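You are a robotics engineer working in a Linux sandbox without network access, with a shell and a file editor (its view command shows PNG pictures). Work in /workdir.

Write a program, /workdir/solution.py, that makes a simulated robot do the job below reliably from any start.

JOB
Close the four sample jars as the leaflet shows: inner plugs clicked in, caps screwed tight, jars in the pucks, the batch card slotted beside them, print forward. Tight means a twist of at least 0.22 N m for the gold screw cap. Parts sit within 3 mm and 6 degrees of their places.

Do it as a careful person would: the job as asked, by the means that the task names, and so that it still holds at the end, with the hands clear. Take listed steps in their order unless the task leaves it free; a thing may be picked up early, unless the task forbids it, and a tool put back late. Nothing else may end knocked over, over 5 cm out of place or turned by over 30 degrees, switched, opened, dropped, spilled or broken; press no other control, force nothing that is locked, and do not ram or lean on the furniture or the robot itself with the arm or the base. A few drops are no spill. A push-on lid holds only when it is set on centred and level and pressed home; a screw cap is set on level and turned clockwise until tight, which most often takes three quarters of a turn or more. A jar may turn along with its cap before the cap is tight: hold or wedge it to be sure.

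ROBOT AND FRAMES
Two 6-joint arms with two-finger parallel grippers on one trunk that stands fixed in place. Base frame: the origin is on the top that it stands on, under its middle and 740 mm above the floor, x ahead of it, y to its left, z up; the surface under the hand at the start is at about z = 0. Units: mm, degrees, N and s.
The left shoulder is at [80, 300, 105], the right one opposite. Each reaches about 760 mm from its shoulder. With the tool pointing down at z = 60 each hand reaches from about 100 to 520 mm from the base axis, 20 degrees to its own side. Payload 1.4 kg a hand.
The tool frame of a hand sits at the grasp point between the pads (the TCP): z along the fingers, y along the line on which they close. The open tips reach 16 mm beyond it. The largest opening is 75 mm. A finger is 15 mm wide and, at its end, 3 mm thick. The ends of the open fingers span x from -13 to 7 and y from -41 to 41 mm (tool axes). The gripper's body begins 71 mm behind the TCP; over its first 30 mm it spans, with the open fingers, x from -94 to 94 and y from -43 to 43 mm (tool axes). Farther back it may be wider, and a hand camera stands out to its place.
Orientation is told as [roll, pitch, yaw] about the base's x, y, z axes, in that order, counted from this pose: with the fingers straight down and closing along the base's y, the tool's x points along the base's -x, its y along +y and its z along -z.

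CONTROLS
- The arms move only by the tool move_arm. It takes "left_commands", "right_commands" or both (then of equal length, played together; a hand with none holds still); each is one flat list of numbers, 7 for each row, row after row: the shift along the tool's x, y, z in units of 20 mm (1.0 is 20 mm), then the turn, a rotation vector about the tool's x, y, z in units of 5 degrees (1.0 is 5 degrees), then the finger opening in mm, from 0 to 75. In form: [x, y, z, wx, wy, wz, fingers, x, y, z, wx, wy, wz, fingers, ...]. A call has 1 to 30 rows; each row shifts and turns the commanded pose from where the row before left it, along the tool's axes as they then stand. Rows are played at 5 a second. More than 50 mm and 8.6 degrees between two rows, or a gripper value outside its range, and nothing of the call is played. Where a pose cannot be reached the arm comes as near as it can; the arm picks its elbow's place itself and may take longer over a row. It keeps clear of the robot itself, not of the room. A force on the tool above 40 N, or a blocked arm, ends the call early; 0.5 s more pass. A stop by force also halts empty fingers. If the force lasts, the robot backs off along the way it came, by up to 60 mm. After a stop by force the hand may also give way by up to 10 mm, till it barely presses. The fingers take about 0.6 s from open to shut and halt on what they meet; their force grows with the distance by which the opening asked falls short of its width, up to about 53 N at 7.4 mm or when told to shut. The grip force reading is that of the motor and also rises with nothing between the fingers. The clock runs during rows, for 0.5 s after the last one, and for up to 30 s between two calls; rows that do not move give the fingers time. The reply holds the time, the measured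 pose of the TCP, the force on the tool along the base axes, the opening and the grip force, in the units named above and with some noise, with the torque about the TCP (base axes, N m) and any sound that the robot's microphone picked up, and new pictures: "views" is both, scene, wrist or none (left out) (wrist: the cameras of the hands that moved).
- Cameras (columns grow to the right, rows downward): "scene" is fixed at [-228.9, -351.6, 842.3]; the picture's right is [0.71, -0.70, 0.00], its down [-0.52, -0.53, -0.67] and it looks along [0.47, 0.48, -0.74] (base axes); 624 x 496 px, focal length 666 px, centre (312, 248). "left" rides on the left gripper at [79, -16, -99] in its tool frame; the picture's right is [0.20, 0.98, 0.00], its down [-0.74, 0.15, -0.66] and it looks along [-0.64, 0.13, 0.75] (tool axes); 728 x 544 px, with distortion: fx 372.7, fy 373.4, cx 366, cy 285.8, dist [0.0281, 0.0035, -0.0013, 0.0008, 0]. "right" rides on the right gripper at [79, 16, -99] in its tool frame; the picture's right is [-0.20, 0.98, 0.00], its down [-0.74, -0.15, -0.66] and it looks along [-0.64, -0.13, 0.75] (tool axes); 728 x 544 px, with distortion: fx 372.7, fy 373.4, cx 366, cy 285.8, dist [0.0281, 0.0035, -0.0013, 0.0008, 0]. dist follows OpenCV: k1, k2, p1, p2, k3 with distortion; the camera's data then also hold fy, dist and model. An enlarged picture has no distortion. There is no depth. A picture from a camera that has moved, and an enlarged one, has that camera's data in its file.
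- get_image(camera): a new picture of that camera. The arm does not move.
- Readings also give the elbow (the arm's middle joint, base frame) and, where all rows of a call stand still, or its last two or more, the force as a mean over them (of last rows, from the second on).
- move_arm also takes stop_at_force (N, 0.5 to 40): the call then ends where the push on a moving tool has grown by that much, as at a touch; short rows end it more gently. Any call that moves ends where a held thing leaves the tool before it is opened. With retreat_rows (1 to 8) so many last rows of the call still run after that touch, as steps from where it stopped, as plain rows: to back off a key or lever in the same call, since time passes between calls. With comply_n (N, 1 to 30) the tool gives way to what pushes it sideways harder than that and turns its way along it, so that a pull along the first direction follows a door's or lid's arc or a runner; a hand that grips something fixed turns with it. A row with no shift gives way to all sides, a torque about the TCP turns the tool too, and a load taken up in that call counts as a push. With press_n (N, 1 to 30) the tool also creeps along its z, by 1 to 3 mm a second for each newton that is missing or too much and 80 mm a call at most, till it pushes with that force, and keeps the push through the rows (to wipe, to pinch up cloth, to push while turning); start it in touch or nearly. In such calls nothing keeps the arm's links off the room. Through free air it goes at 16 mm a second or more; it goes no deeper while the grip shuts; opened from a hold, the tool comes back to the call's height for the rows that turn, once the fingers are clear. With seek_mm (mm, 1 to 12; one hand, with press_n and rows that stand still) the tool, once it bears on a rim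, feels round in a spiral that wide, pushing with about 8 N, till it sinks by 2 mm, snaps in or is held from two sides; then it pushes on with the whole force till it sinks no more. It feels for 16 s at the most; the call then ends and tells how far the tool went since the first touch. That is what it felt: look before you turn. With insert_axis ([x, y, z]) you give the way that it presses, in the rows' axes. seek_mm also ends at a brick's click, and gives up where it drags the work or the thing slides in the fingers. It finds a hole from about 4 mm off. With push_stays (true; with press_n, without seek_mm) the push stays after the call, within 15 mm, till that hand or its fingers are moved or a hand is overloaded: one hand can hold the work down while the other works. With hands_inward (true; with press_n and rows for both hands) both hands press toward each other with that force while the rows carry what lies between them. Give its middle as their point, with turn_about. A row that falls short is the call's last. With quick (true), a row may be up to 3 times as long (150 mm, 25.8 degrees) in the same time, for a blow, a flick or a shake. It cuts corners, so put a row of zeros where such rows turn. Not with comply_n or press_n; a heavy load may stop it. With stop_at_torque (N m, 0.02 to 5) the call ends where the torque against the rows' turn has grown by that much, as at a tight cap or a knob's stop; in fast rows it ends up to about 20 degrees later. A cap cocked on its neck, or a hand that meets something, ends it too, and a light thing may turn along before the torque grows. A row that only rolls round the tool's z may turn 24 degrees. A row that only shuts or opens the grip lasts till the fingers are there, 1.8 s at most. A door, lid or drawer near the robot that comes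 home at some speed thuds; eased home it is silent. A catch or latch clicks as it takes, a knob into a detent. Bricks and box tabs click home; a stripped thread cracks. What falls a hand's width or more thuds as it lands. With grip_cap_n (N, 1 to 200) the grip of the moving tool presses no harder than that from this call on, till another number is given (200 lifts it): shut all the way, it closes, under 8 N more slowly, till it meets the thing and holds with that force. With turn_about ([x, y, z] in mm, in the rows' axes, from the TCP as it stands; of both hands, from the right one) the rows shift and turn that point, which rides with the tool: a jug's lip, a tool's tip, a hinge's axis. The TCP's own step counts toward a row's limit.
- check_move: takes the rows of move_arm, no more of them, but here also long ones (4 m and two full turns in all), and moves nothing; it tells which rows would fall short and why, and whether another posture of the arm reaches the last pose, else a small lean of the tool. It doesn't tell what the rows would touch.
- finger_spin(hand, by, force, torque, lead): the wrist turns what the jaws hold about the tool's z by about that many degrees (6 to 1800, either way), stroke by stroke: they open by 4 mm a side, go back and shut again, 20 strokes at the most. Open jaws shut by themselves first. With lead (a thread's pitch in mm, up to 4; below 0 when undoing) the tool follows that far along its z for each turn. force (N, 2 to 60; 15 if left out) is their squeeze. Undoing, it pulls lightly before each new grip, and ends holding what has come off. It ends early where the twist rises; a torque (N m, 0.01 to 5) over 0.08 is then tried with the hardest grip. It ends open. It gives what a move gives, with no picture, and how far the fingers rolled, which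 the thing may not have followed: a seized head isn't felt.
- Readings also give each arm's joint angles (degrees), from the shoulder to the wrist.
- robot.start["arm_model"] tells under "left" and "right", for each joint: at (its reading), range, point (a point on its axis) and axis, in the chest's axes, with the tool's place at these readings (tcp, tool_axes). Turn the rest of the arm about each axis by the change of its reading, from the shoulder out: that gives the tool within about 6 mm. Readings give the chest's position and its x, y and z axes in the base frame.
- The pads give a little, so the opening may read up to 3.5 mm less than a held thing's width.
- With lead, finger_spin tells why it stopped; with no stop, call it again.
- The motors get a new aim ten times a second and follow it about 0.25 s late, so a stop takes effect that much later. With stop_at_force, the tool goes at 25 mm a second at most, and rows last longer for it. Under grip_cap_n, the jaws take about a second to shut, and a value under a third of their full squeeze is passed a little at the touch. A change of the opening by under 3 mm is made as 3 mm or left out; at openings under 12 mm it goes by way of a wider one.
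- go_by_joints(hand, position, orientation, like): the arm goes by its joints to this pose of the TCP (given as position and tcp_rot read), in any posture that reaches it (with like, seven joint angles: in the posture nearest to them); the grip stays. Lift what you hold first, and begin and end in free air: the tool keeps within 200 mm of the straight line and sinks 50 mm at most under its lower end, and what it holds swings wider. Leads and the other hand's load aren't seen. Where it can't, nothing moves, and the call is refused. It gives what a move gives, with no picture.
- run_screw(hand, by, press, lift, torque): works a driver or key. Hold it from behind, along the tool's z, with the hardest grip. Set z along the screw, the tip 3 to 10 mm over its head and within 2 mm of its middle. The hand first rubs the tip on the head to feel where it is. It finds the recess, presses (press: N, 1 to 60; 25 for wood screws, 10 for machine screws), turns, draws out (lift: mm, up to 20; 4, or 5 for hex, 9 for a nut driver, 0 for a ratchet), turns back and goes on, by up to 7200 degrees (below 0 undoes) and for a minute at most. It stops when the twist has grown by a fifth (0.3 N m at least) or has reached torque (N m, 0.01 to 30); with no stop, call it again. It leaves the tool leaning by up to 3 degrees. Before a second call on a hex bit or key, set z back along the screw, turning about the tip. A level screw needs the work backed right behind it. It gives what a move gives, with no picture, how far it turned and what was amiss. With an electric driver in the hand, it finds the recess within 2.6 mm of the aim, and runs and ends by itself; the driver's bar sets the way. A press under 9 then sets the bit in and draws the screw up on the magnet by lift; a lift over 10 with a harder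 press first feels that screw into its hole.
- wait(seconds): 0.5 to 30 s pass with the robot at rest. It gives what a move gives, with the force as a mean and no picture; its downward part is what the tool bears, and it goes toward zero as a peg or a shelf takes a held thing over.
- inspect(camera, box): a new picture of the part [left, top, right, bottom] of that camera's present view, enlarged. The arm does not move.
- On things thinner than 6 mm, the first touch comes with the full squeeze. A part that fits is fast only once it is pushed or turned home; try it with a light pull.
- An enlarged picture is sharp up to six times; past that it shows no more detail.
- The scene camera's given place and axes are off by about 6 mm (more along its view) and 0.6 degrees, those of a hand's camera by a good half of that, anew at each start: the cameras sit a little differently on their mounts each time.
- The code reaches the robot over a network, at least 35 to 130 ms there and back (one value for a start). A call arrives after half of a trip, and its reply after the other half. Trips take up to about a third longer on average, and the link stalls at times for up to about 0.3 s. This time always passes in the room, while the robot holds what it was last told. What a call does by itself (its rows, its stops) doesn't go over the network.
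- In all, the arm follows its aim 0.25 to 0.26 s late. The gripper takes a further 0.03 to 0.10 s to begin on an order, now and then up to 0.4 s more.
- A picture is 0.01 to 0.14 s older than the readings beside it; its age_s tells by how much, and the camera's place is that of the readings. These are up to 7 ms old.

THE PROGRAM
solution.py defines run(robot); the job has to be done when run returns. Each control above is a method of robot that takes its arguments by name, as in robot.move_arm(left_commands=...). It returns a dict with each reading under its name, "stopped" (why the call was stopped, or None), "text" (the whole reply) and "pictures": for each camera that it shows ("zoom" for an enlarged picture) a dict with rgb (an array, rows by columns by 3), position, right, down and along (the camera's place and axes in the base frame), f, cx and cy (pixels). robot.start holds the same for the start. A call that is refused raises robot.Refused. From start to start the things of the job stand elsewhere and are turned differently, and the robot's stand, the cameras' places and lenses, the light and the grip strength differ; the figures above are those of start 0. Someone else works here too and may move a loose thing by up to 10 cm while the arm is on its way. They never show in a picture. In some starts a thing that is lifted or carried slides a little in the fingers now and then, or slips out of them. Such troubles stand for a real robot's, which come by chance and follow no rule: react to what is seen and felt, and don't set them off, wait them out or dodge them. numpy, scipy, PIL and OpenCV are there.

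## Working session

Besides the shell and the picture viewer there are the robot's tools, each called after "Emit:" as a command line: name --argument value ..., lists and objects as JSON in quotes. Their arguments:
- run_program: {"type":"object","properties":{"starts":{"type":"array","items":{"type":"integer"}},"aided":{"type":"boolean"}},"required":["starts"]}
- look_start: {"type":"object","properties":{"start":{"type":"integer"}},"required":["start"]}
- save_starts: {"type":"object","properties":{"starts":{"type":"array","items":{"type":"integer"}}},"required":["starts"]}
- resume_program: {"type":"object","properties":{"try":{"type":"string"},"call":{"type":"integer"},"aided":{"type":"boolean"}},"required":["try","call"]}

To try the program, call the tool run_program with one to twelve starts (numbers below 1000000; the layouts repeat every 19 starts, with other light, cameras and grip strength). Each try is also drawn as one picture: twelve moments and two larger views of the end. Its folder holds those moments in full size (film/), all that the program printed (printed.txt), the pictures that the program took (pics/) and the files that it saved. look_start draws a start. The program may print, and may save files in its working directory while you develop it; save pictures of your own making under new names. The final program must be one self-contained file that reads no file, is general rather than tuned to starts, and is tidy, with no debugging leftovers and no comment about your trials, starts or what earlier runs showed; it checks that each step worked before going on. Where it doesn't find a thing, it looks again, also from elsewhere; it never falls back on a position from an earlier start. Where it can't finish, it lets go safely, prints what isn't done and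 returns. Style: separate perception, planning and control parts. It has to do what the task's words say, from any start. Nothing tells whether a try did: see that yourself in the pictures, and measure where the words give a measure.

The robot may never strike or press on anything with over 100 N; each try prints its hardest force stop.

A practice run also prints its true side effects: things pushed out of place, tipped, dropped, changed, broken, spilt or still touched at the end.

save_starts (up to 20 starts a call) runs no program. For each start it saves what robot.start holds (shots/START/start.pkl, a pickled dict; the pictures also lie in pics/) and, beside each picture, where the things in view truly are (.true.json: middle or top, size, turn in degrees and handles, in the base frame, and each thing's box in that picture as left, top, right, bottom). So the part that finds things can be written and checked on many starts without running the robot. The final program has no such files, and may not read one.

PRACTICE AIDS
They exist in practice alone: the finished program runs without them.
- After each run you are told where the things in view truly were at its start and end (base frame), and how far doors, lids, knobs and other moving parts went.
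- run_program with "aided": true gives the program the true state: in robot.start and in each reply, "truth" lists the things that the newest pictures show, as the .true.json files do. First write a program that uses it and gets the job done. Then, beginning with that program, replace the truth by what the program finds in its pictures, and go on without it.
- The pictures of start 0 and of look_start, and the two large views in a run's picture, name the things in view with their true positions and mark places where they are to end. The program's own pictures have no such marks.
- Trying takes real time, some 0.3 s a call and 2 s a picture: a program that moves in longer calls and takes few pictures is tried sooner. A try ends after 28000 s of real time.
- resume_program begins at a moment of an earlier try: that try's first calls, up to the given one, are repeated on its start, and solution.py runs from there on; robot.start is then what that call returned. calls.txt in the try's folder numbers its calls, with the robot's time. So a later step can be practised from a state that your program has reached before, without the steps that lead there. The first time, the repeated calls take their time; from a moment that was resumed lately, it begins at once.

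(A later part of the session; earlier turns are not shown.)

```bash
cd /workdir && cat src/60_planning.py src/70_arm.py
```

```text
# =============================================================================
# Planning: where a hand can be, how it gets there, and which hand does what
# =============================================================================

WIDEST = 75.0
TRAVEL_HEIGHT = 125.0       # of an empty hand
CARRY_HEIGHT = 55.0         # of a carried part's underside
HOVER = 6.0                 # between a part and what it is about to meet
LEAST_MARGIN = 3.0          # degrees that the joints keep from their limits
TIP_CORNERS = np.array([[6.0, 0.0, 17.0], [-10.0, 0.0, 17.0]])
BODY_BEGINS = -55.0         # along the tool's z
LEANS = (12, 5, 19, 26, -2, 33, -10, -20, -30, 40)

# Bearing toward the other arm, distance from the arm's foot, height, further turn of the hand, lean.
LOOKOUTS = [(20, 250, 230, 0, 22), (55, 250, 230, 0, 22), (80, 200, 170, 0, 8), (45, 190, 150, 0, 1),
            (0, 190, 150, 70, 1), (-30, 190, 150, 70, 1), (-35, 220, 190, 0, 11), (-15, 250, 230, 0, 22),
            (-20, 190, 150, -70, 1), (-75, 190, 150, 70, 1)]
RESTING = (-45, 200, 170, 0, 10)


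def lookout_pose(arm, lookout, aside=0.0):
    inward = -np.sign(arm.foot[1])
    angle, distance, height, further, lean = lookout
    tool = pose(arm.foot + distance * direction(inward * (angle + aside)) + height * UP,
                hand_rotation(inward * (angle + aside + further), lean))
    return eased(arm, tool)


def viewpoint(arm, target, standoff, further=0.0, least_lean=0.0):
    """A reachable pose from which the fingers point at a target, which their camera then sees freely."""
    heading = bearing(target - arm.foot) + further
    for lean in np.arange(least_lean, 70.0, 2.0):
        rotation = hand_rotation(heading, lean)
        tool = pose(target - standoff * rotation[:, 2], rotation)
        tool = raised(tool, max(0.0, TRAVEL_HEIGHT - tool[2, 3]))
        if arm.margin(tool) > 2 * LEAST_MARGIN:
            return tool
    return None


def rack_viewpoints(arm, scene):
    """Poses from which to search for the rack, the likeliest first."""
    tools = []
    if scene.rack is not None:
        pucks = sorted(apply(scene.rack, PUCKS), key=lambda puck: gap(puck, arm.foot))
        tools += [viewpoint(arm, puck, standoff, least_lean=20.0) for standoff in (210, 160) for puck in pucks[:2]]
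    tools += [lookout_pose(arm, lookout, aside) for aside in (0, -15, 15) for lookout in LOOKOUTS[:2]]
    return [tool for tool in tools if tool is not None]


def leaned_into_reach(arm, tool, axis=None, pivot=None):
    """The pose with the fingertips swung outward by as little as brings it into reach, and that angle."""
    across = np.cross(direction(bearing(tool[:3, 3] - arm.foot)), UP)
    axis = across if axis is None else axis * np.sign(axis @ across)
    for angle in np.arange(0.0, 40.0, 1.5):
        leaned = turned_about(tool, tool[:3, 3] if pivot is None else pivot, angle * axis)
        if arm.margin(leaned) > LEAST_MARGIN:
            return leaned, angle
    return tool, math.inf


def hand_points(opening):
    """Points on the outside of the fingers, the gripper's body and its camera, in the tool's frame."""
    fingers = []
    for z in np.linspace(FINGER_TIP, BODY_BEGINS, 9):
        front = np.interp(-z, [-FINGER_TIP, -BODY_BEGINS], [-11.0, -93.0])
        thickness = np.interp(-z, [-FINGER_TIP, 12.0, -BODY_BEGINS], [3.5, 9.0, 29.0])
        fingers += itertools.product((7.0, front / 2, front), (-opening / 2 - thickness, opening / 2 + thickness), [z])
        fingers += itertools.product([front], (-opening / 2, opening / 2), [z])
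    body = itertools.product(np.linspace(-93.0, 10.0, 5), (-43, -21, 0, 21, 43), [BODY_BEGINS])
    camera = itertools.product((76, 104), (-30, 0, 30), (-86, -120))
    return np.array([*fingers, *body, *camera])


def underside_points(kind):
    if kind is CARD:
        return np.array([[0.0, y, 0.0] for y in range(-30, 31, 10)])
    return Outline.circle([0, 0, 0], kind.radius, count=12).points


def clearance(points, cylinders):
    """The least distance of points from upright cylinders (x, y, radius, top)."""
    beside = np.linalg.norm(points[:, None, :2] - cylinders[:, :2], axis=2) - cylinders[:, 2]
    return np.maximum(beside, points[:, None, 2] - cylinders[:, 3]).min(initial=math.inf)


def room_from_own_arm(arm, tool):
    """Roughly how far the hand keeps from its own foot and upper arm; the robot has the last word on this."""
    reading, joints, _ = arm.kinematics.chain(arm.calibration.posture_for(tool)[0])
    balls = np.array([[80, -16 * np.sign(arm.foot[1]), -146, 70],
                      [0, -37, 0, 55], [0, 37, 0, 55], [-10, -44, -61, 70], [-10, 44, -61, 70]])
    centres = apply(reading, balls[:, :3])
    from_foot = distances_to_segment(centres, arm.foot, arm.foot + joints[1, 2] * UP) - 8.0
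    return (np.minimum(from_foot, distances_to_segment(centres, joints[1], joints[2])) - balls[:, 3]).min()


def eased(arm, tool):
    """A pose in free air, leaned and shifted outward by as little as brings it into reach and off the own arm."""
    outward = direction(bearing(tool[:3, 3] - arm.foot))
    for shift in np.arange(0.0, 49.0, 8.0):
        result = leaned_into_reach(arm, shifted(tool, shift * outward))[0]
        if room_from_own_arm(arm, result) > 6.0:
            break
    return result


def room_for(arm, tool, points, obstacles):
    """How far the hand keeps from obstacles, the trunk and the other arm, and its body from the table."""
    placed = apply(tool, points)
    columns = [[0.0, 0.0, 60.0, math.inf], [arm.foot[0], -arm.foot[1], 140.0, math.inf]]
    return min(clearance(placed, np.r_[obstacles, columns]), placed[points[:, 2] <= BODY_BEGINS, 2].min() - 3.0)


def route(arm, scene, goal):
    """Poses that lead straight up, across by the joints at a height that clears everything, and down."""
    points, lowest = hand_points(WIDEST), TRAVEL_HEIGHT
    if arm.load:
        points = np.r_[points, apply(arm.load.in_tool, underside_points(arm.load.kind))]
        lowest = CARRY_HEIGHT - (goal[:3, :3] @ arm.load.in_tool[:3, 3])[2]
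    ends, obstacles = (arm.tool, goal), scene.obstacles()

    def lifted(tool, height):
        return eased(arm, raised(tool, height - tool[2, 3])) if height > tool[2, 3] + 1 else tool
    for height in np.arange(lowest, lowest + 91.0, 15.0):
        first, last = (arm.kinematics.solve(lifted(end, height))[0] for end in ends)
        count = max(1, math.ceil(np.abs((last - first) / [3.5, 3.5, 4.5, 7, 7, 7]).max()))
        across = [arm.kinematics.chain(angles)[0] for angles in np.linspace(first, last, count + 1)]
        across = [raised(tool, max(0.0, height - tool[2, 3])) for tool in across]
        if all(clearance(apply(tool, points), obstacles) > 11.0 for tool in across):
            break
    up, down = ([lifted(end, z) for z in np.arange(end[2, 3] + 25.0, height - 10.0, 25.0)] for end in ends)
    return up + [eased(arm, tool) for tool in across] + down[::-1] + [goal]


def grip_in_part(kind, lean):
    """The tool's pose in the frame of an upright part, with the part's axis through the pads."""
    rotation = hand_rotation(0.0, lean)
    lowest = min((rotation @ corner)[2] for corner in TIP_CORNERS)
    return pose([-(rotation @ [-1.0, 0, 12.0])[0], 0.0, kind.tips_at - lowest], rotation)


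def spun(part, angle):
    """A part turned anticlockwise about its own axis."""
    return part @ pose(rotation=turn([0, 0, angle]))


@dataclass
class Stance:
    """A hand at a part: the part's pose, turned to suit the hand, and the tool's pose in the part's frame."""
    merit: float
    part: np.ndarray
    grip: np.ndarray

    def tool(self, height=0.0, clockwise=0.0):
        return raised(spun(self.part, -clockwise), height) @ self.grip


def stances_at(arm, scene, part, grip, opening, hover, stroke=0.0, least_margin=LEAST_MARGIN):
    """The headings of a hand at a round part that leave reach and room for a clockwise stroke, the best first."""
    outward = bearing(part[:3, 3] - arm.foot) - bearing(part[:3, 0]) + stroke / 2
    if max(arm.margin(spun(part, outward + further) @ grip) for further in (-70, 0, 70)) < -20.0:
        return []
    stances, obstacles, points = [], scene.obstacles(but=part[:3, 3]), hand_points(opening)
    for further in range(-90, 91, 15):
        stance = Stance(0.0, spun(part, outward + further), grip)
        tools = [stance.tool(0.0, angle) for angle in np.linspace(0.0, stroke, 1 + math.ceil(stroke / 30.0))]
        margin = min(arm.margin(tool) for tool in [stance.tool(hover), *tools])
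        room = margin > least_margin and min(room_for(arm, tool, points, obstacles) for tool in tools)
        if room > 1.0:
            room = min(room, 10.0, *(room_from_own_arm(arm, tool) - 5.0 for tool in tools))
            stance.merit = room + 0.5 * min(margin, 8.0) - 0.03 * abs(further)
            stances += [stance] * bool(room > -12.0)
    return sorted(stances, key=lambda stance: -stance.merit)


def finger_hover(kind):
    """How far over its grip the open hand is clear of a part."""
    return kind.height - kind.tips_at + HOVER


@dataclass
class Transfer:
    """One hand taking a thing from where it stands to a place."""
    merit: float
    arm: object
    thing: Thing
    stance: Stance
    place: np.ndarray


def direct_transfers(arm, scene, things, place):
    """The ways in which one arm can take one of some round things to a place."""
    kind, transfers = things[0].kind, []
    stroke = kind.first_turn if scene.on_rack(place[:3, 3]) else 0.0
    for lean in LEANS:
        grip = grip_in_part(kind, lean)
        for target in stances_at(arm, scene, place, grip, kind.grip_opening, kind.entry + 2 * HOVER, stroke)[:1]:
            for thing in things:
                effort = 0.08 * abs(lean - LEANS[0]) + stretch(arm, thing.position, place[:3, 3]) / 3e4
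                for source in stances_at(arm, scene, thing.pose, grip, kind.grip_opening, finger_hover(kind))[:3]:
                    transfers.append(Transfer((source.merit + target.merit) / 2 - effort, arm, thing, source, place))
    return transfers


def best_first(transfers, most):
    return sorted(transfers, key=lambda transfer: -transfer.merit)[:most]


def free_spots(scene, kind, cost, but=None):
    """Places on the bare table in front of the rack with room all round, the cheapest first."""
    obstacles = scene.obstacles(but)
    spots = [np.array([x, y, 0.0]) for x in range(170, 400, 20) for y in range(-400, 620, 20)]
    spots = [spot for spot in spots if clearance(spot[None], obstacles) > kind.radius + 30.0
             and not scene.on_rack(spot, kind.radius + 15.0)]
    return [pose(spot) for spot in sorted(spots, key=cost)]


def stretch(arm, *points):
    """A measure of how far points lie from where an arm works with ease."""
    return sum((gap(point, arm.foot) - 250.0) ** 2 for point in points)


def round_transfers(arms, scene, kind, place):
    """Ways to get a thing of a kind to a place, the best first; last come those to a spot on the way there."""
    things = [thing for thing in scene.of_kind(kind) if scene.on_rack(thing.position)] or scene.of_kind(kind)
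    yield from best_first([way for arm in arms for way in direct_transfers(arm, scene, things, place)], 8)
    taker = min(arms, key=lambda arm: gap(place[:3, 3], arm.foot))
    for arm, thing in sorted(itertools.product(arms, things), key=lambda pair: gap(pair[0].foot, pair[1].position)):
        spots = free_spots(scene, kind, lambda spot: 2 * stretch(arm, spot) + stretch(taker, spot))
        for spot in spots[:24:6]:
            yield from best_first(direct_transfers(arm, scene, [thing], spot), 12)


def card_lean(arm, stance, height, about_underside=False):
    """The pose at a height over a stance at the card, leaning out of the card's plane as reach needs, and that lean."""
    pivot = raised(stance.part, height)[:3, 3] if about_underside else None
    return leaned_into_reach(arm, stance.tool(height), stance.part[:3, 1], pivot)


def card_path(arm, stance, heights, about_underside=False):
    return [card_lean(arm, stance, height, about_underside)[0] for height in heights]


def between_pads(card_in_tool):
    """The card's pose in the tool's frame once the pads have drawn it flat between them."""
    normal = card_in_tool[:3, 0]
    flat = turned_about(card_in_tool, np.zeros(3), np.degrees(np.cross(normal, [0, np.sign(normal[1]), 0])))
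    flat[1, 3] = 0.0
    return flat


def card_transfers(arms, scene, kind, slot):
    """The grips on the card's faces with which one hand reaches both its stand and the slot, the best first."""
    ways, card = [], scene.of_kind(kind)[0]
    around_card, around_slot = scene.obstacles(but=card.position), scene.obstacles(but=slot[:3, 3])
    for arm, heading, lean in itertools.product(arms, (90, -90), range(-20, 61, 10)):
        for along, higher in ((0, 0), (-12, 0), (12, 0), (0, 15)):
            grip = pose([0, along, higher], turn([0, 0, heading])) @ grip_in_part(CARD, lean)
            source, target = Stance(0.0, card.pose, grip), Stance(0.0, slot, grip)
            taken, pick_lean = card_lean(arm, source, 0.0)
            slot_lean = card_lean(arm, target, CARD.entry, True)[1] if pick_lean < 14.0 else math.inf
            if slot_lean < 8.0:
                room = min(room_for(arm, taken, hand_points(CARD.grip_opening), around_card),
                           room_for(arm, target.tool(), hand_points(16.0), around_slot))
                merit = min(room, 10.0) - pick_lean - 2 * slot_lean - 0.05 * (abs(lean - 10) + abs(along) + higher)
                ways += [Transfer(merit, arm, card, source, slot)] * bool(room > 2.0)
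    return best_first(ways, 8)


# =============================================================================
# Control: one arm
# =============================================================================

class Trouble(Exception):
    """A step did not work out; the message says what was seen or felt."""


class Link:
    """The robot's controls, and the newest readings that came back from them."""

    def __init__(self, robot):
        self.robot, self.latest = robot, robot.start
        self.sounds = []

    def call(self, control, **arguments):
        try:
            reply = getattr(self.robot, control)(**arguments)
        except self.robot.Refused as refusal:
            raise Trouble(f"{control} was refused: {refusal}") from refusal
        if "left_position" in reply:
            self.latest = reply
        self.sounds += [line for line in reply["text"].splitlines() if line.startswith("heard")]
        return reply

    def heard(self, *sounds):
        """Whether one of these sounds was heard since this was last asked."""
        lines, self.sounds = self.sounds, []
        return any(sound in line for sound in sounds for line in lines)


def rows_through(start, waypoints, opening, stride, swing):
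    """Rows of move_arm that lead from one pose through others, in straight lines."""
    rows = []
    for target in waypoints:
        twist = twist_between(start, target)
        count = max(1, math.ceil(np.linalg.norm(twist[:3]) / stride), math.ceil(np.linalg.norm(twist[3:]) / swing))
        for k in range(count):
            shift = turn(twist[3:] * k / count).T @ twist[:3] / count
            rows.append([*(shift / 20.0), *(twist[3:] / count / 5.0), opening])
        start = target
    return rows


@dataclass
class Load:
    """What a hand holds, its pose in the tool's frame, and where it was taken from."""
    kind: Kind
    in_tool: np.ndarray
    origin: np.ndarray


class Arm:
    """Moves one hand to true poses, and takes its camera's pictures."""

    MOST_ROWS = 30
    MOST_NUDGE = 14.0
    STIFFNESS = np.array([80.0, 80.0, 80.0, 10.0, 10.0, 10.0])      # N m per radian

    def __init__(self, link, side):
        self.link, self.side = link, side
        self.kinematics = Kinematics(link.latest, side)
        self.calibration = Calibration(self.kinematics)
        self.foot = self.kinematics.base
        self.aim = self.reading
        self.opening = WIDEST
        self.load = None
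        self.lost = None        # the kind of part that has just slipped out
        self.parked = False
        self.tool_in_camera = inverse(View(link.latest["pictures"][side]).told_pose) @ self.reading

    # ---- readings

    def value(self, name):
        return self.link.latest[f"{self.side}_{name}"]

    @property
    def reading(self):
        angles = Rotation.from_euler("xyz", self.value("tcp_rot"), degrees=True)
        return pose(self.value("position"), angles.as_matrix() @ FINGERS_DOWN)

    @property
    def tool(self):
        return self.calibration.true_pose(self.reading)

    @property
    def width(self):
        return self.value("width")

    @property
    def held(self):
        """The pose of the part in the fingers."""
        return self.tool @ self.load.in_tool

    def twist_about(self, point):
        """The torque that resists a clockwise turn about the upright through a point (N m)."""
        lever = (self.tool[:3, 3] - point) / 1000.0
        return (self.value("ft_torque") + np.cross(lever, self.value("force")))[2]

    # ---- what the arm can do

    def margin(self, tool):
        """Degrees that the joints keep from their limits with the hand at a true pose."""
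        return self.calibration.posture_for(tool)[1]

    def could_follow(self, tools):
        """Ask the robot whether the hand can pass through these poses without meeting the robot itself."""
        tools = tools[::-math.ceil(len(tools) / 20)][:0:-1] + tools[-3:]
        rows = rows_through(self.aim, [self.calibration.reading_for(tool) for tool in tools], self.opening, 1e3, 180.0)
        return "fall short" not in self._send("check_move", rows)["text"]

    def loaded(self, reading, force, torque=(0, 0, 0)):
        """The command under which the soft joints, held at a reading, exert a force and torque."""
        angles = self.kinematics.solve(reading)[0]
        tool, points, axes = self.kinematics.chain(angles)
        moments = ((np.cross(tool[:3, 3] - points, force) / 1000.0 + torque) * axes).sum(1)
        return self.kinematics.chain(angles + np.degrees(moments / self.STIFFNESS))[0]

    # ---- moves

    def _send(self, control, rows, **options):
        return self.link.call(control, **{f"{self.side}_commands": [float(n) for row in rows for n in row]}, **options)

    def _play(self, waypoints, stride=40.0, rest=0, **options):
        """Command the readings to pass through these poses; raises Trouble if they do not get through."""
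        rows = rows_through(self.aim, waypoints, self.opening, stride, 8.0) + [[0] * 6 + [self.opening]] * rest
        for first in range(0, len(rows), self.MOST_ROWS):
            reply = self._send("move_arm", rows[first:first + self.MOST_ROWS], **options)
            self.calibration.moved_to(self.reading)
            stopped = reply["stopped"] or ("could not reach a pose" if "as far as the arm can" in reply["text"] else "")
            if self.load and ("left the tool" in stopped or self.width < self.load.kind.grip_width / 4):
                self.lost, self.load = self.load.kind, None
                stopped = f"lost the {self.lost.name}"
            if stopped:
                self.aim = self.reading
                raise Trouble(f"the {self.side} arm {stopped}")
        self.aim = waypoints[-1] if waypoints else self.aim

    def move(self, *tools, **options):
        """Straight lines through true poses."""
        self._play([self.calibration.reading_for(tool) for tool in tools], **options)

    def push(self, tools, force, **options):
        """Pass through true poses while exerting a force."""
        self._play([self.loaded(self.calibration.reading_for(tool), force) for tool in tools], **options)

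    def settle(self, tool, within=0.9):
        """In free air, nudge the aim until friction leaves the hand at a true pose, and go on from there."""
        target, first_aim = self.calibration.reading_for(tool), self.aim
        for _ in range(6):
            if max(distance_and_angle(self.reading, target)) < within:
                break
            nudged = self.aim @ twist_pose(0.55 * twist_between(self.reading, target))
            if distance_and_angle(first_aim, nudged)[0] > self.MOST_NUDGE:
                self._play([first_aim])
                raise Trouble(f"something is in the way of the {self.side} hand")
            self._play([nudged])
        self.aim = target

    def set_fingers(self, opening, force=None):
        self.opening = opening
        self._play([], rest=2, **({"grip_cap_n": force} if force else {}))

    # ---- the hand's camera

    def look(self):
        picture = self.link.call("get_image", camera=self.side)["pictures"][self.side]
        return HandView(picture, self.calibration, self.reading, self.tool_in_camera, self.width)

    def find_fingers(self, view):
        """Learn from a picture of the open fingers how the camera sits on the hand."""
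        outline = fingers_outline(self.width)
        fitter = EdgeFitter(view, lambda eye: outline)
        first = fitter.search(self.tool_in_camera, (9, 9, 9), 1.0)
        fit = fitter.refine(self.tool_in_camera, spread(4, 4, 4, 0.3, 0.3, 0.3), first)
        if fit.good(0.6, 60):
            self.tool_in_camera = fit.in_camera
        return fit.good(0.6, 60)
```

```bash
cd /workdir && cat src/80_hands.py
```

```text
# =============================================================================
# Control: looking for things, picking them up and setting them down
# =============================================================================

class Hands:
    """The two arms, of which one works while the other is parked."""

    LOOK_HEIGHT = 75.0      # over a grip, for a first look at what is to be gripped

    def __init__(self, robot):
        self.link = Link(robot)
        self.arms = [Arm(self.link, side) for side in ("left", "right")]
        self.scene = Scene()

    def nearest(self, place):
        return min(self.arms, key=lambda arm: gap(place[:3, 3], arm.foot))

    def holding(self, kind):
        return next((arm for arm in self.arms if arm.load and arm.load.kind is kind), None)

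    # ---- free moves

    def park(self, arm):
        if not arm.parked:
            arm.move(*route(arm, self.scene, lookout_pose(arm, RESTING)))
            arm.parked = True

    def make_way_for(self, arm):
        for other in self.arms:
            if other is not arm:
                self.park(other)

    def can_go(self, arm, goal, *then):
        """Whether the robot lets the hand travel to a goal, and on through some poses."""
        self.make_way_for(arm)
        return arm.could_follow(route(arm, self.scene, goal) + list(then))

    def travel(self, arm, tool):
        self.make_way_for(arm)
        arm.parked = False
        arm.move(*route(arm, self.scene, tool), rest=1)
        if distance_and_angle(arm.tool, tool)[0] > 6.0:
            arm.settle(tool, within=3.0)

    def rise(self, arm, height, axis=None):
        """Straight up; where reach needs it the hand leans, about an axis if one is given."""
        heights = np.linspace(0.0, height, 4)[1:]
        arm.move(*(leaned_into_reach(arm, raised(arm.tool, z), axis)[0] for z in heights), stride=16.0, rest=1)

    # ---- looking

    def look(self, arm):
        """A picture by which the arm's calibration has been corrected, where it shows the rack."""
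        view = arm.look()
        self.scene.locate(view)
        return view

    def views_of(self, place, standoff):
        """Pictures of a place from one side after another, taken by the nearer hand."""
        arm = self.nearest(place)
        for further in (0.0, 50.0, -50.0):
            tool = viewpoint(arm, place[:3, 3], standoff, further)
            if tool is not None and self.can_go(arm, tool):
                arm.opening = WIDEST
                self.travel(arm, tool)
                yield self.look(arm)

    def calibrate(self):
        """Each hand finds its own fingers and then the rack."""
        for arm in self.arms:
            fingers_found = arm.find_fingers(View(self.link.robot.start["pictures"][arm.side]))
            for tool in rack_viewpoints(arm, self.scene):
                self.travel(arm, tool)
                fingers_found = fingers_found or arm.find_fingers(arm.look())
                if self.scene.acquire(arm.look()):
                    break
            else:
                raise Trouble(f"the {arm.side} hand's camera did not find the rack")

    def survey(self, done):
        """Look over the table from one place after another until `done()` holds."""
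        for aside, arm, lookout in itertools.product((0.0, 17.0), self.arms, LOOKOUTS):
            if not done():
                arm.opening = WIDEST
                self.travel(arm, lookout_pose(arm, lookout, aside))
                self.scene.take_in(self.look(arm))

    def look_for(self, kind, place, first_view=None):
        """Look round a place until every part of a kind is accounted for again."""
        for view in itertools.chain([first_view] if first_view else [], self.views_of(place, 170.0)):
            self.scene.take_in(view)
            if self.scene.unaccounted(kind) <= 0:
                return

    def find(self, kind):
        """Make sure that a loose thing of a kind is known."""
        self.survey(lambda: self.scene.of_kind(kind))
        if not self.scene.of_kind(kind):
            raise Trouble(f"no loose {kind.name} is to be seen")

    def sight(self, arm, thing):
        """Measure a thing under the hand; if it has been moved, look for it and raise Trouble."""
        view = self.look(arm)
        if not self.scene.confirm(view, thing):
            self.scene.things.remove(thing)
            self.look_for(thing.kind, thing.pose, view)
            raise Trouble(f"a {thing.kind.name} was no longer where it had been seen")

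    # ---- picking up

    def can_pick(self, transfer):
        """Whether the robot lets the hand get to a grip, and a little past it."""
        arm, stance = transfer.arm, transfer.stance
        over, down = eased(arm, stance.tool(self.LOOK_HEIGHT)), leaned_into_reach(arm, stance.tool())[0]
        return self.can_go(arm, over, down, shifted(down, -3.0 * direction(bearing(down[:3, 3] - arm.foot))))

    def lower_round(self, arm, tools):
        """Lower the open fingers round something, and check that they got down."""
        arm.move(*tools, stride=8.0)
        if arm.tool[2, 3] < tools[-1][2, 3] + 8.0:
            arm.settle(tools[-1])
        if arm.tool[2, 3] > tools[-1][2, 3] + 3.5:
            raise Trouble("the fingers met something on their way down")

    def shut_on(self, arm, kind, force):
        """Shut the fingers, and check that they stop at the width of a kind of part."""
        arm.set_fingers(0.0, force)
        width = arm.width
        if not max(kind.grip_width / 4, kind.grip_width - 4.5) < width < kind.grip_width + 1.5:
            arm.set_fingers(kind.grip_opening)
            raise Trouble(f"the fingers shut to {width:.1f} mm, which is no {kind.name}")

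    def take(self, arm, thing, part):
        self.shut_on(arm, thing.kind, thing.kind.grip_force)
        arm.load = Load(thing.kind, inverse(arm.tool) @ part, thing.pose)
        self.scene.take_away(thing)

    def pick_round(self, transfer):
        arm, thing, stance = transfer.arm, transfer.thing, transfer.stance
        hover, arm.opening = finger_hover(thing.kind), thing.kind.grip_opening
        self.travel(arm, eased(arm, stance.tool(self.LOOK_HEIGHT)))
        self.sight(arm, thing)
        stance.part[:3, 3] = thing.position
        arm.move(stance.tool(hover + 10.0), stance.tool(hover), stride=20.0)
        self.sight(arm, thing)
        stance.part[:3, 3] = thing.position
        arm.settle(stance.tool(hover), within=1.8)
        self.lower_round(arm, [stance.tool()])
        self.take(arm, thing, stance.part)
        arm.move(stance.tool(hover), stride=10.0)

    def pick_card(self, transfer):
        arm, card, stance = transfer.arm, transfer.thing, transfer.stance
        arm.opening = CARD.grip_opening
        for height in (self.LOOK_HEIGHT, 55.0):
            self.travel(arm, *card_path(arm, stance, [height]))
            self.sight(arm, card)
            stance.part = card.pose
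        arm.settle(*card_path(arm, stance, [55.0]), within=1.8)
        self.lower_round(arm, card_path(arm, stance, [40.0, 25.0, 12.0, 0.0]))
        self.take(arm, card, card.pose)
        arm.load.in_tool = between_pads(arm.load.in_tool)
        arm.move(*card_path(arm, stance, [6.0, 12.0, 20.0, 32.0]), stride=5.0)

    # ---- carrying and setting down

    def watch_load(self, arm):
        """Measure how the held part sits in the fingers, and the arm against the rack."""
        load, view = arm.load, arm.look()
        if load.kind is CARD:
            fit = view.measure_held(lambda eye: card_outline(eye, 0.0), load.in_tool, (0.4, 2.5, 2.5, 4, 0.4, 0.4))
        else:
            fit = view.measure_held(load.kind.outline, load.in_tool, (2, 2, 3, 4, 4, 0.01))
        if fit.good(0.5, 25):
            load.in_tool = view.in_tool(fit)
        self.scene.locate(view, [Thing(load.kind, view.tool @ load.in_tool, 1.0)])

    def hold_over(self, arm, place, height):
        """Bring the held part over a place, looking until the aim holds; returns the stance there."""
        def aim():
            stance = Stance(0.0, place, inverse(arm.load.in_tool))
            return card_path(arm, stance, [height], True)[0] if arm.load.kind is CARD else stance.tool(height)
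        self.travel(arm, leaned_into_reach(arm, raised(aim(), 12.0))[0])
        self.watch_load(arm)
        for _ in range(4):
            aimed = arm.calibration.reading_for(aim())
            arm.move(aim(), stride=15.0, rest=1)
            self.watch_load(arm)
            if max(distance_and_angle(aimed, arm.calibration.reading_for(aim()))) < 1.5:
                break
        return Stance(0.0, place, inverse(arm.load.in_tool))

    def set_down_round(self, arm, place):
        """Set the held round part down at a place, still gripping it; returns the stance there."""
        kind, grip = arm.load.kind, inverse(arm.load.in_tool)
        in_rack = self.scene.on_rack(place[:3, 3])
        entry, lowest, stroke = (kind.entry, kind.lowered_to, kind.first_turn) if in_rack else (4.0, -2.0, 0.0)
        stances = stances_at(arm, self.scene, place, grip, kind.grip_opening, entry + HOVER, stroke, least_margin=1.0)
        stance = next((each for each in stances if self.can_go(arm, each.tool(entry + HOVER), each.tool())), None)
        if stance is None:
            raise Trouble(f"the {arm.side} hand cannot set the {kind.name} down as it holds it")
        for _ in range(3):
            stance = self.hold_over(arm, stance.part, entry + HOVER)
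            arm.move(stance.tool(entry + 3.5))
            arm.settle(stance.tool(entry + 3.5))
            arm.move(stance.tool(lowest), stride=4.0, rest=1)
            if kind is JAR and arm.held[2, 3] > place[2, 3] + kind.proud:
                self.wiggle_down(arm, stance.tool(lowest))
            if arm.held[2, 3] < place[2, 3] + kind.proud and gap(arm.held[:3, 3], place[:3, 3]) < 2.2:
                return stance
            arm.move(stance.tool(entry + HOVER), stride=10.0)
        raise Trouble(f"the {kind.name} did not go down into its place")

    def wiggle_down(self, arm, tool):
        """Press lightly and all round, so that what has caught on a rim finds its way in."""
        for angle in range(0, 360, 90):
            arm.push([tool], 3.0 * direction(angle) - 3.0 * UP, stride=3.0)
            if arm.tool[2, 3] < tool[2, 3] + 6.0:
                break
        arm.move(tool, stride=4.0, rest=1)

    def insert_card(self, arm, slot):
        """Lower the held card into a slot, feeling along the slot if the card stands on an end of it."""
        stance = self.hold_over(arm, slot, CARD.entry + HOVER)
        for along in (0.0, 1.5, -1.5, 3.0, -3.0):
            stance.part = slot @ pose([0.0, along, 0.0])
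            over, *way_in = card_path(arm, stance, [CARD.entry + 3.5, 10.0, 5.0, CARD.lowered_to], True)
            arm.move(over, stride=10.0)
            arm.settle(over)
            arm.move(*way_in, stride=4.0, rest=1)
            if arm.held[2, 3] < slot[2, 3] + CARD.proud:
                return
        arm.move(over, stride=10.0)
        raise Trouble("the card did not go into the slot")

    def let_go(self, arm):
        """Open the fingers and lift them clear of what they held."""
        kind, arm.load = arm.load.kind, None
        arm.set_fingers(16.0 if kind is CARD else kind.grip_opening)
        self.rise(arm, max(45.0, finger_hover(kind) + 10.0), np.cross(arm.tool[:3, 1], UP) if kind is CARD else None)

    def put_on_table(self, arm, spot):
        stance = self.set_down_round(arm, spot)
        self.scene.things.append(Thing(arm.load.kind, stance.part, 0.5))
        self.let_go(arm)

    def put_aside(self, arm):
        """Free a hand: the card goes back into its stand, another part onto the bare table."""
        load = arm.load
        if load.kind is CARD:
            self.insert_card(arm, load.origin)
            self.scene.things.append(Thing(CARD, load.origin, 0.5))
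            self.let_go(arm)
            return
        spots = free_spots(self.scene, load.kind, lambda spot: stretch(arm, spot) + 10.0 * gap(spot, arm.tool[:3, 3]))
        for spot in spots[:40:4]:
            if stances_at(arm, self.scene, spot, inverse(load.in_tool), load.kind.grip_opening, 2 * HOVER):
                self.put_on_table(arm, spot)
                return
        raise Trouble(f"there is no room to put the {load.kind.name} down")

    def fetch(self, kind, place):
        """Pick up a thing of a kind with a hand that can take it to a place; returns that arm."""
        for _ in range(3):
            if self.holding(kind):
                return self.holding(kind)
            self.find(kind)
            transfers = (card_transfers if kind is CARD else round_transfers)(self.arms, self.scene, kind, place)
            transfer = next((each for each in transfers if self.can_pick(each)), None)
            if transfer is None:
                self.scene.things = [thing for thing in self.scene.things if thing.kind is not kind]
                raise Trouble(f"no hand gets at a {kind.name}")
            (self.pick_card if kind is CARD else self.pick_round)(transfer)
            if transfer.place is not place:
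                self.put_on_table(transfer.arm, transfer.place)
        raise Trouble(f"no hand gets a {kind.name} to its place")

    # ---- after trouble

    def recover(self):
        """Put down what a hand still holds, lift the hands clear, and look for what they have lost."""
        for arm in self.arms:
            if arm.load and arm.load.kind is not CARD:
                self.put_aside(arm)
            elif not arm.load and not arm.parked:
                arm.set_fingers(max(arm.opening, min(WIDEST, arm.width + 12.0)))
                self.rise(arm, max(10.0, TRAVEL_HEIGHT - arm.tool[2, 3]))
            if arm.lost:
                kind, arm.lost = arm.lost, None
                self.look_for(kind, levelled(arm.tool, 0.0))
```

```bash
cd /workdir && cat src/90_job.py; cat dev/debug.py; cat dev/ed.py
```

```text
# =============================================================================
# The job, in the leaflet's order
# =============================================================================

TIGHT = 0.22                # N m
SLANT = 30.0                # degrees by which a push from the upright wedges a jar in its puck


class Job:
    """Jars into the pucks, plugs, caps, card. Each step checks its result and may be tried again."""

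    TRIES = 6
    PLUG_FORCES = (34, 38)
    RUNNING_FORCES = (14, 14, 14)
    TIGHTENING_FORCES = (36, 36, 38, 38, 38)

    def __init__(self, robot):
        self.hands = Hands(robot)
        self.scene, self.link = self.hands.scene, self.hands.link
        self.clicked = set()    # the pucks whose plugs were heard to click in
        self.undone = []

    def do(self):
        self.hands.calibrate()
        self.hands.survey(lambda: all(self.scene.unaccounted(kind) <= 0 for kind in KINDS))
        pucks = range(len(PUCKS))
        for what, step in (("jar", self.set_jar), ("plug", self.fit_plug), ("cap", self.screw_cap)):
            pucks = [index for index in pucks if self.attempt(f"the {what} of puck {index + 1}", step, index)]
        self.attempt("the batch card", self.slot_card)

    def attempt(self, what, step, *arguments):
        for _ in range(self.TRIES):
            try:
                step(*arguments)
                return True
            except Trouble as trouble:
                reason = trouble
                print(f"{what}: {reason}")
            with contextlib.suppress(Trouble):
                self.hands.recover()
        self.undone.append(f"{what} ({reason})")
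        return False

    def finish(self):
        """Leave the hands empty and clear, and tell what is not done."""
        for arm in self.hands.arms:
            with contextlib.suppress(Trouble):
                if arm.load:
                    self.hands.put_aside(arm)
            with contextlib.suppress(Trouble):
                self.hands.park(arm)
        for what in self.undone:
            print(f"Not done: {what}")

    # ---- checking a place in the rack

    def find_at_seat(self, arm, kind, index):
        """The pose of the part at a place in the rack; if it looks amiss, it is looked at from other sides."""
        views = itertools.chain([self.hands.look(arm)], self.hands.views_of(self.scene.seat(kind, index), 130.0))
        amiss = []
        for view in views:
            part = self.scene.measure_seated(view, kind, index)
            if part is not None and self.scene.lies_well(part, kind, index):
                return part
            amiss += [] if part is None else [part]
            if len(amiss) == (1 if kind is PLUG else 2):
                break
        if not amiss:
            self.scene.seated.remove((kind, index))
            self.hands.look_for(kind, levelled(self.scene.seat(kind, index), 0.0))
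            raise Trouble(f"the {kind.name} is not to be seen at its place")
        return amiss[-1]

    def check_seated(self, arm, kind, index):
        """A part that does not lie well counts as loose again, and is the next to be picked up."""
        part = self.find_at_seat(arm, kind, index)
        if not self.scene.lies_well(part, kind, index):
            self.scene.seated.remove((kind, index))
            self.scene.things.append(Thing(kind, part, 1.0))
            raise Trouble(f"the {kind.name} does not lie well at its place")

    def stand_over(self, kind, index, leans, strokes=(0.0,)):
        """Bring the nearer hand over a part in the rack; returns the arm, its stance and the stroke it has room for."""
        seat = self.scene.seat(kind, index)
        arm = self.hands.nearest(seat)
        for stroke, lean in itertools.product(strokes, leans):
            grip = grip_in_part(kind, lean)
            for stance in stances_at(arm, self.scene, seat, grip, kind.grip_opening, finger_hover(kind), stroke):
                arm.opening = kind.grip_opening
                self.hands.travel(arm, leaned_into_reach(arm, stance.tool(45.0))[0])
                return arm, stance, stroke
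        raise Trouble(f"no hand gets at the {kind.name}")

    # ---- jars

    def set_jar(self, index):
        seat = self.scene.seat(JAR, index)
        arm = self.hands.nearest(seat)
        if (JAR, index) not in self.scene.seated:
            arm = self.hands.fetch(JAR, seat)
            self.hands.set_down_round(arm, seat)
            self.scene.seated.append((JAR, index))
            self.hands.let_go(arm)
        self.check_seated(arm, JAR, index)

    # ---- plugs

    def fit_plug(self, index):
        if (PLUG, index) not in self.scene.seated:
            seat = self.scene.seat(PLUG, index)
            arm = self.hands.fetch(PLUG, seat)
            self.link.heard()
            self.hands.set_down_round(arm, seat)
            self.scene.seated.append((PLUG, index))
            self.hands.let_go(arm)
        for _ in range(4):
            arm, stance, _ = self.stand_over(PLUG, index, (12, 19, 26, 33))
            plug = self.find_at_seat(arm, PLUG, index)
            if self.scene.lies_well(plug, PLUG, index):
                return self.press_plug(arm, stance, index)
            self.straighten_plug(arm, stance, plug)
        raise Trouble("the plug does not lie level in the jar's mouth")

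    def fingertip_over(self, arm, stance, point):
        """Shut the fingers and hold their tip just over a point; returns the pose in which it touches."""
        rotation = stance.tool()[:3, :3]
        touching = pose(point - rotation @ TIP_CORNERS[0], rotation)
        if distance_and_angle(arm.tool, touching)[1] > 10.0:
            self.hands.travel(arm, leaned_into_reach(arm, raised(touching, 40.0))[0])
        arm.set_fingers(0.0, 10.0)
        arm.move(raised(touching, HOVER + 3.0), stride=15.0)
        arm.settle(raised(touching, HOVER + 3.0), within=1.3)
        return touching

    def straighten_plug(self, arm, stance, plug):
        """Press the raised side of a crooked plug down on the jar's rim, and draw the plug into the mouth."""
        offset = (plug[:3, 3] - stance.part[:3, 3]) * [1, 1, 0]
        raised_side = direction(bearing(offset - 17.0 * plug[:3, 2]))
        point = stance.part[:3, 3] + offset + 15.0 * raised_side + (PLUG.entry + PLUG_HEIGHT) * UP
        flat = self.fingertip_over(arm, stance, point)
        centred = shifted(flat, -offset - 1.5 * raised_side - 3.5 * UP)
        arm.push([flat], -2.0 * UP, stride=3.0, rest=1)
        arm.push([centred], -2.0 * UP - 1.5 * raised_side, stride=1.5, rest=1)
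        arm.move(raised(centred, 3 * HOVER), stride=6.0)

    def press_plug(self, arm, stance, index):
        """Press firmly on the plug's middle with the shut fingers, and harder if it does not click in."""
        touching = self.fingertip_over(arm, stance, apply(stance.part, PLUG_HEIGHT * UP))
        arm.move(touching, stride=4.0, rest=1)
        for force in self.PLUG_FORCES:
            try:
                arm.push([touching], -force * UP, stride=5.0, rest=1)
            finally:
                if self.link.heard("snap", "click"):
                    self.clicked.add(index)
            if index in self.clicked:
                break
        arm.move(touching, raised(touching, 2 * HOVER), stride=12.0)
        if index not in self.clicked:
            raise Trouble("the plug did not click in")

    # ---- caps

    def screw_cap(self, index):
        if (CAP, index) not in self.scene.seated:
            seat = self.scene.seat(CAP, index)
            arm = self.hands.fetch(CAP, seat)
            stance = self.hands.set_down_round(arm, seat)
            self.scene.seated.append((CAP, index))
            self.turn_cap(arm, stance, CAP.first_turn, -7.0 * UP)
            self.hands.let_go(arm)
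        self.tighten_cap(index)

    def turn_cap(self, arm, stance, stroke, force):
        """One clockwise stroke under a push."""
        arm.push([stance.tool()], force, stride=8.0)
        arm.push([stance.tool(0.0, angle) for angle in np.linspace(0.0, stroke, math.ceil(stroke / 6.0))[1:]], force)
        arm.move(stance.tool(0.0, stroke), stride=12.0)

    def feel_twist(self, arm, stance, angles, force, enough=math.inf):
        """Turn clockwise step by step under a push; returns the mean twist felt over the last steps."""
        twists, last = [], angles[0]
        arm.push([stance.tool(0.0, last)], force, stride=8.0)
        for angle in angles[1:]:
            arm.push([stance.tool(0.0, (last + angle) / 2), stance.tool(0.0, angle)], force)
            twists.append(arm.twist_about(stance.part[:3, 3]))
            last = angle
            if len(twists) > 5 and np.mean(twists[-5:]) > enough:
                break
        arm.move(stance.tool(0.0, last), stride=12.0)
        return np.mean(twists[-5:])

    def regrip(self, arm, stance):
        """Take the open fingers back to the beginning of a stroke, and shut them on the cap."""
        arm.set_fingers(CAP.grip_opening)
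        turned = wrapped(bearing(stance.tool()[:3, 1]) - bearing(arm.tool[:3, 1]))
        arm.move(*(stance.tool(0.0, angle) for angle in np.linspace(turned, 0.0, 2 + int(abs(turned) / 7.5))[1:]))
        arm.settle(stance.tool(), within=1.3)
        self.hands.shut_on(arm, CAP, 200.0)

    def tighten_cap(self, index):
        """Screw the cap down, stroke by stroke; a slanting push holds the jar against the wall of its puck."""
        arm, stance, stroke = self.stand_over(CAP, index, (30, 24), (104.0, 80.0, 56.0))
        self.check_seated(arm, CAP, index)
        outward = direction(bearing(stance.part[:3, 3] - arm.foot))
        slanting = math.sin(math.radians(SLANT)) * outward - math.cos(math.radians(SLANT)) * UP
        angles, hover = np.arange(0.0, stroke + 1.0, 8.0), finger_hover(CAP)
        self.hands.travel(arm, stance.tool(hover))
        arm.settle(stance.tool(hover), within=1.8)
        self.hands.lower_round(arm, [stance.tool()])
        friction, twist = self.feel_twist(arm, stance, angles[:8], 0.0 * UP), 0.0
        self.link.heard()
        for force in self.RUNNING_FORCES:
            self.regrip(arm, stance)
            self.turn_cap(arm, stance, stroke, force * slanting)
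        for force in self.TIGHTENING_FORCES:
            if twist < TIGHT + 0.07:
                self.regrip(arm, stance)
                felt = self.feel_twist(arm, stance, angles, force * slanting, friction + TIGHT + 0.07)
                twist = max(twist, felt - friction)
        arm.set_fingers(CAP.grip_opening)
        self.hands.rise(arm, 45.0)
        self.check_seated(arm, CAP, index)
        if self.link.heard("crack"):
            self.undone.append(f"the thread of cap {index + 1}, which cracked")
        elif twist < TIGHT + 0.02:
            raise Trouble(f"the cap took a twist of only {twist:.2f} N m")
        print(f"cap {index + 1} is tight at {twist:.2f} N m")

    # ---- the card

    def slot_card(self):
        slot = self.scene.seat(CARD, 0)
        arm = self.hands.nearest(slot)
        if (CARD, 0) not in self.scene.seated:
            arm = self.hands.fetch(CARD, slot)
            self.hands.insert_card(arm, slot)
            self.scene.seated.append((CARD, 0))
            self.hands.let_go(arm)
        arm.opening = WIDEST
        self.hands.travel(arm, viewpoint(arm, slot[:3, 3] + 40.0 * UP, 110.0, least_lean=15.0))
        self.check_seated(arm, CARD, 0)


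def run(robot):
    job = Job(robot)
    try:
        job.do()
    except Trouble as trouble:
        job.undone.append(f"the job ({trouble})")
    job.finish()


# ---- dev only: tracing by wrapping
import pickle, time as _time, functools, traceback
np.set_printoptions(precision=1, suppress=True, linewidth=200)
_out = open("dev.txt", "w"); _L = [None]; _calls = [0]; _t0 = _time.time(); TRUTH = {}
_print = print
def say(*a):
    _print(f"[{_L[0].latest['t']:.0f} #{_calls[0]}]" if _L[0] else "", *a, file=_out); _out.flush()
def print(*a):
    say("PRINT", *a)
    if "tight at" not in str(a[0]): _print(*a)
def extra(L):
    keep = [l for l in L["text"].splitlines() if not l.startswith(("t:", "left_", "right_", "chest", "truth", "left joints allow", "right joints allow", "stops so far", "picture"))]
    return " / ".join(keep)[:300]
LOG = []
_call = Link.call
def _logged(self, control, **a):
    _L[0] = self; r = _call(self, control, **a); _calls[0] += 1
    if r.get("truth"): TRUTH["t"] = r["truth"]
    if control == "move_arm" and extra(r): say("   *", extra(r))
    LOG.append((control, a, {k: v for k, v in r.items() if k not in ("pictures", "truth")})); return r
Link.call = _logged
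def tr(kind, at, within=45):
    T = [t for t in TRUTH.get("t", []) if t["name"].endswith(kind.name) and gap(t["centre"], at) < within]
    return " ".join(f"T{[round(x) for x in t['centre'][:2]]}z{t['foot_top_z']}t{t['tilt']}y{t['yaw']:.0f}" for t in T)
_n = [0]; VIEWS = []
def wrap(cls, name, after=None, before=None):
    get = (lambda n: globals()[n]) if cls is None else (lambda n: getattr(cls, n))
    f = get(name)
    @functools.wraps(f)
    def g(*a, **k):
        if before: before(*a, **k)
        r = f(*a, **k)
        if after: after(r, *a, **k)
        return r
    if cls is None: globals()[name] = g
    else: setattr(cls, name, g)
_last = {}
def _fit(r, view, outline_for, *a, **k):
    _last["fit"] = r; _last["outline"] = outline_for
wrap(HandView, "measure", _fit); wrap(HandView, "measure_held", _fit)
def overlay(view, tag):
    fit = _last["fit"]; im = cv2.resize(view.rgb, None, fx=1.5, fy=1.5, interpolation=cv2.INTER_CUBIC)
    o = _last["outline"](inverse(fit.in_camera)[:3, 3]); pix = view.pixels(apply(fit.in_camera, o.points))
    for u, v in (pix[view.shows(pix)] + .5) * 1.5 - .5:
        cv2.circle(im, (int(u * 16), int(v * 16)), 10, (255, 0, 0), -1, cv2.LINE_AA, 4)
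    cv2.imwrite(f"o{_calls[0]:04d}_{tag}.jpg", im[..., ::-1])
def sup(): return f"{_last['fit'].support:.2f}/{_last['fit'].count}"
def _look(view, arm):
    _last["view"] = view
    VIEWS.append((_calls[0], arm.side, view.reading, arm.tool_in_camera, arm.width, arm.calibration.state.copy(), arm.calibration.covariance.copy(), None if arm.load is None else (arm.load.kind.name, arm.load.in_tool)))
wrap(Arm, "look", _look)
def things(scene): return " ".join(f"{t.kind.name}({t.position[0]:.0f},{t.position[1]:.0f},{t.position[2]:.0f})" for t in sorted(scene.things, key=lambda t: t.kind.name))
wrap(Scene, "acquire", lambda r, s, v: say("acquire", r, None if s.rack is None else s.rack[:2, 3], v.calibration.state[:6]))
wrap(Scene, "locate", lambda r, *a, **k: _last.update(rack=("R" if r else "r") + sup()))
wrap(Scene, "take_in", lambda r, s, v: say(" take_in", _last.get("rack"), [s.unaccounted(k) for k in KINDS]))
wrap(Hands, "survey", lambda r, h, *a: (say("things", things(h.scene)) if _last.get("things") != things(h.scene) and _last.get("n") != len(VIEWS) else None, _last.update(things=things(h.scene), n=len(VIEWS))), before=lambda h, *a: _last.update(n=len(VIEWS)))
wrap(Hands, "look_for", lambda r, h, *a: say("things", things(h.scene)))
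wrap(Scene, "confirm", lambda r, s, v, t: (say("  confirm", t.kind.name, r, sup(), _last["rack"], t.position, "moved", t.position - _last["was"], tr(t.kind, t.position)), overlay(v, "confirm") if not r or t.kind is CARD else 0), before=lambda s, v, t: _last.update(was=t.position.copy()))
wrap(Scene, "measure_seated", lambda r, s, v, k, i: (say("  seated", k.name, sup(), _last["rack"], None if r is None else twist_between(s.seat(k, i), r), tr(k, s.seat(k, i)[:3, 3])), overlay(v, "seated_" + k.name)))
def _held(r, view, outline, in_tool, slack):
    _last["held"] = f"{sup()} {twist_between(in_tool, view.in_tool(r))}"
    if r.support < 0.7 or slack[0] < 1: overlay(view, "held")
wrap(HandView, "measure_held", _held)
wrap(Hands, "watch_load", lambda r, h, arm: say("  held", _last["held"], _last["rack"], "w", arm.width, "at", apply(arm.held, [0, 0, arm.load.kind.height / 2]), f"t{tilt_of(arm.held):.0f}", tr(arm.load.kind, arm.held[:3, 3], 20)))
def lean_of(g): return -math.degrees(math.atan2(-g[0, 2], -g[2, 2])) if abs(g[1, 2]) < 1e-3 else math.degrees(math.acos(-g[2, 2]))
def _plan(ok, h, r):
    say("PLAN" if ok else "REFUSED", f"{r.arm.side} {r.thing.kind.name} {r.thing.position} -> {r.place[:3, 3]} merit {r.merit:.1f} lean {lean_of(r.stance.grip):.0f} grip {r.stance.grip[:3, 3]} heading {wrapped(bearing(-r.stance.tool()[:3, 0]) - bearing(r.thing.position - r.arm.foot)):.0f}", "" if ok else LOG[-1][2]["text"][:200])
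wrap(Hands, "can_pick", _plan)
wrap(Hands, "take", lambda r, h, arm, t, part: say("  tips at", round(min(apply(arm.tool, TIP_CORNERS)[:, 2]) - part[2, 3], 1)))
wrap(Hands, "shut_on", lambda r, h, arm, *a: say("  grip w", arm.width, arm.value("finger_force")))
wrap(Hands, "set_down_round", lambda r, h, arm, *a, **k: say("  down", twist_between(r.part, arm.tool @ arm.load.in_tool), arm.value("force")))
wrap(Hands, "insert_card", lambda r, j, arm, slot: say("  down", twist_between(slot, arm.tool @ arm.load.in_tool), arm.value("force")))
wrap(Job, "turn_cap", lambda r, j, arm, st, stroke, force, *a: say(f"  turn {stroke:.0f} F{np.linalg.norm(force):.0f}"))
wrap(Job, "feel_twist", lambda r, j, arm, st, angles, force, *a: say(f"  feel F{np.linalg.norm(force):.0f} twist {r:.2f}"))
wrap(Hands, "wiggle_down", before=lambda *a: say("  WIGGLE"))
wrap(Job, "straighten_plug", before=lambda *a: say("  STRAIGHTEN"))
wrap(Job, "stand_over", lambda r, j, kind, *a, **k: say("  stand_over", kind.name, r[0].side, f"lean {lean_of(r[1].grip):.0f} stroke {r[2]} merit {r[1].merit:.1f}"))
wrap(Link, "heard", lambda r, l, *a: say("  snap at", l.latest["left_force"], l.latest["right_force"]) if r else 0)
SNAPS = {}
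def snapshot(j):
    sc = j.scene
    return copy.deepcopy(dict(
        arms=[dict(state=a.calibration.state, covariance=a.calibration.covariance, angles=a.calibration.angles, aim=a.aim, opening=a.opening, parked=a.parked, tool_in_camera=a.tool_in_camera,
                   load=a.load and (a.load.kind.name, a.load.in_tool, a.load.origin)) for a in j.hands.arms],
        rack=sc.rack, things=[(t.kind.name, t.pose, t.quality) for t in sc.things], seated=[(k.name, i) for k, i in sc.seated], emptied=sc.emptied,
        latest={k: v for k, v in j.link.latest.items() if k not in ("pictures", "truth")}))
def _attempt(j, what, *a):
    say("==", what, f"real {_time.time() - _t0:.0f}"); SNAPS[_calls[0]] = (what, snapshot(j))
wrap(Job, "attempt", before=_attempt)
wrap(Hands, "recover", before=lambda h: say("  RECOVER"))
_run = run
def run(robot):
    try: _run(robot)
    except Exception: say(traceback.format_exc()); raise
    finally:
        say("END real", round(_time.time() - _t0)); pickle.dump((dict(robot.start, pictures=None), LOG, VIEWS, SNAPS), open("log.pkl", "wb"))
def sub(f,a,b,n=1):
    s=open(f).read(); assert s.count(a)>=1,(f,a); open(f,'w').write(s.replace(a,b) if n==0 else s.replace(a,b,n))
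def between(f,a,b,new):
    s=open(f).read(); i=s.index(a); j=s.index(b,i) if b else len(s); open(f,'w').write(s[:i]+new+s[j:])
G,V,K,C,S,P,A,H,J=[f'/workdir/src/{n}.py' for n in '10_geometry 20_vision 30_parts 40_calibration 50_scene 60_planning 70_arm 80_hands 90_job'.split()]
D='/workdir/dev/debug.py'
```

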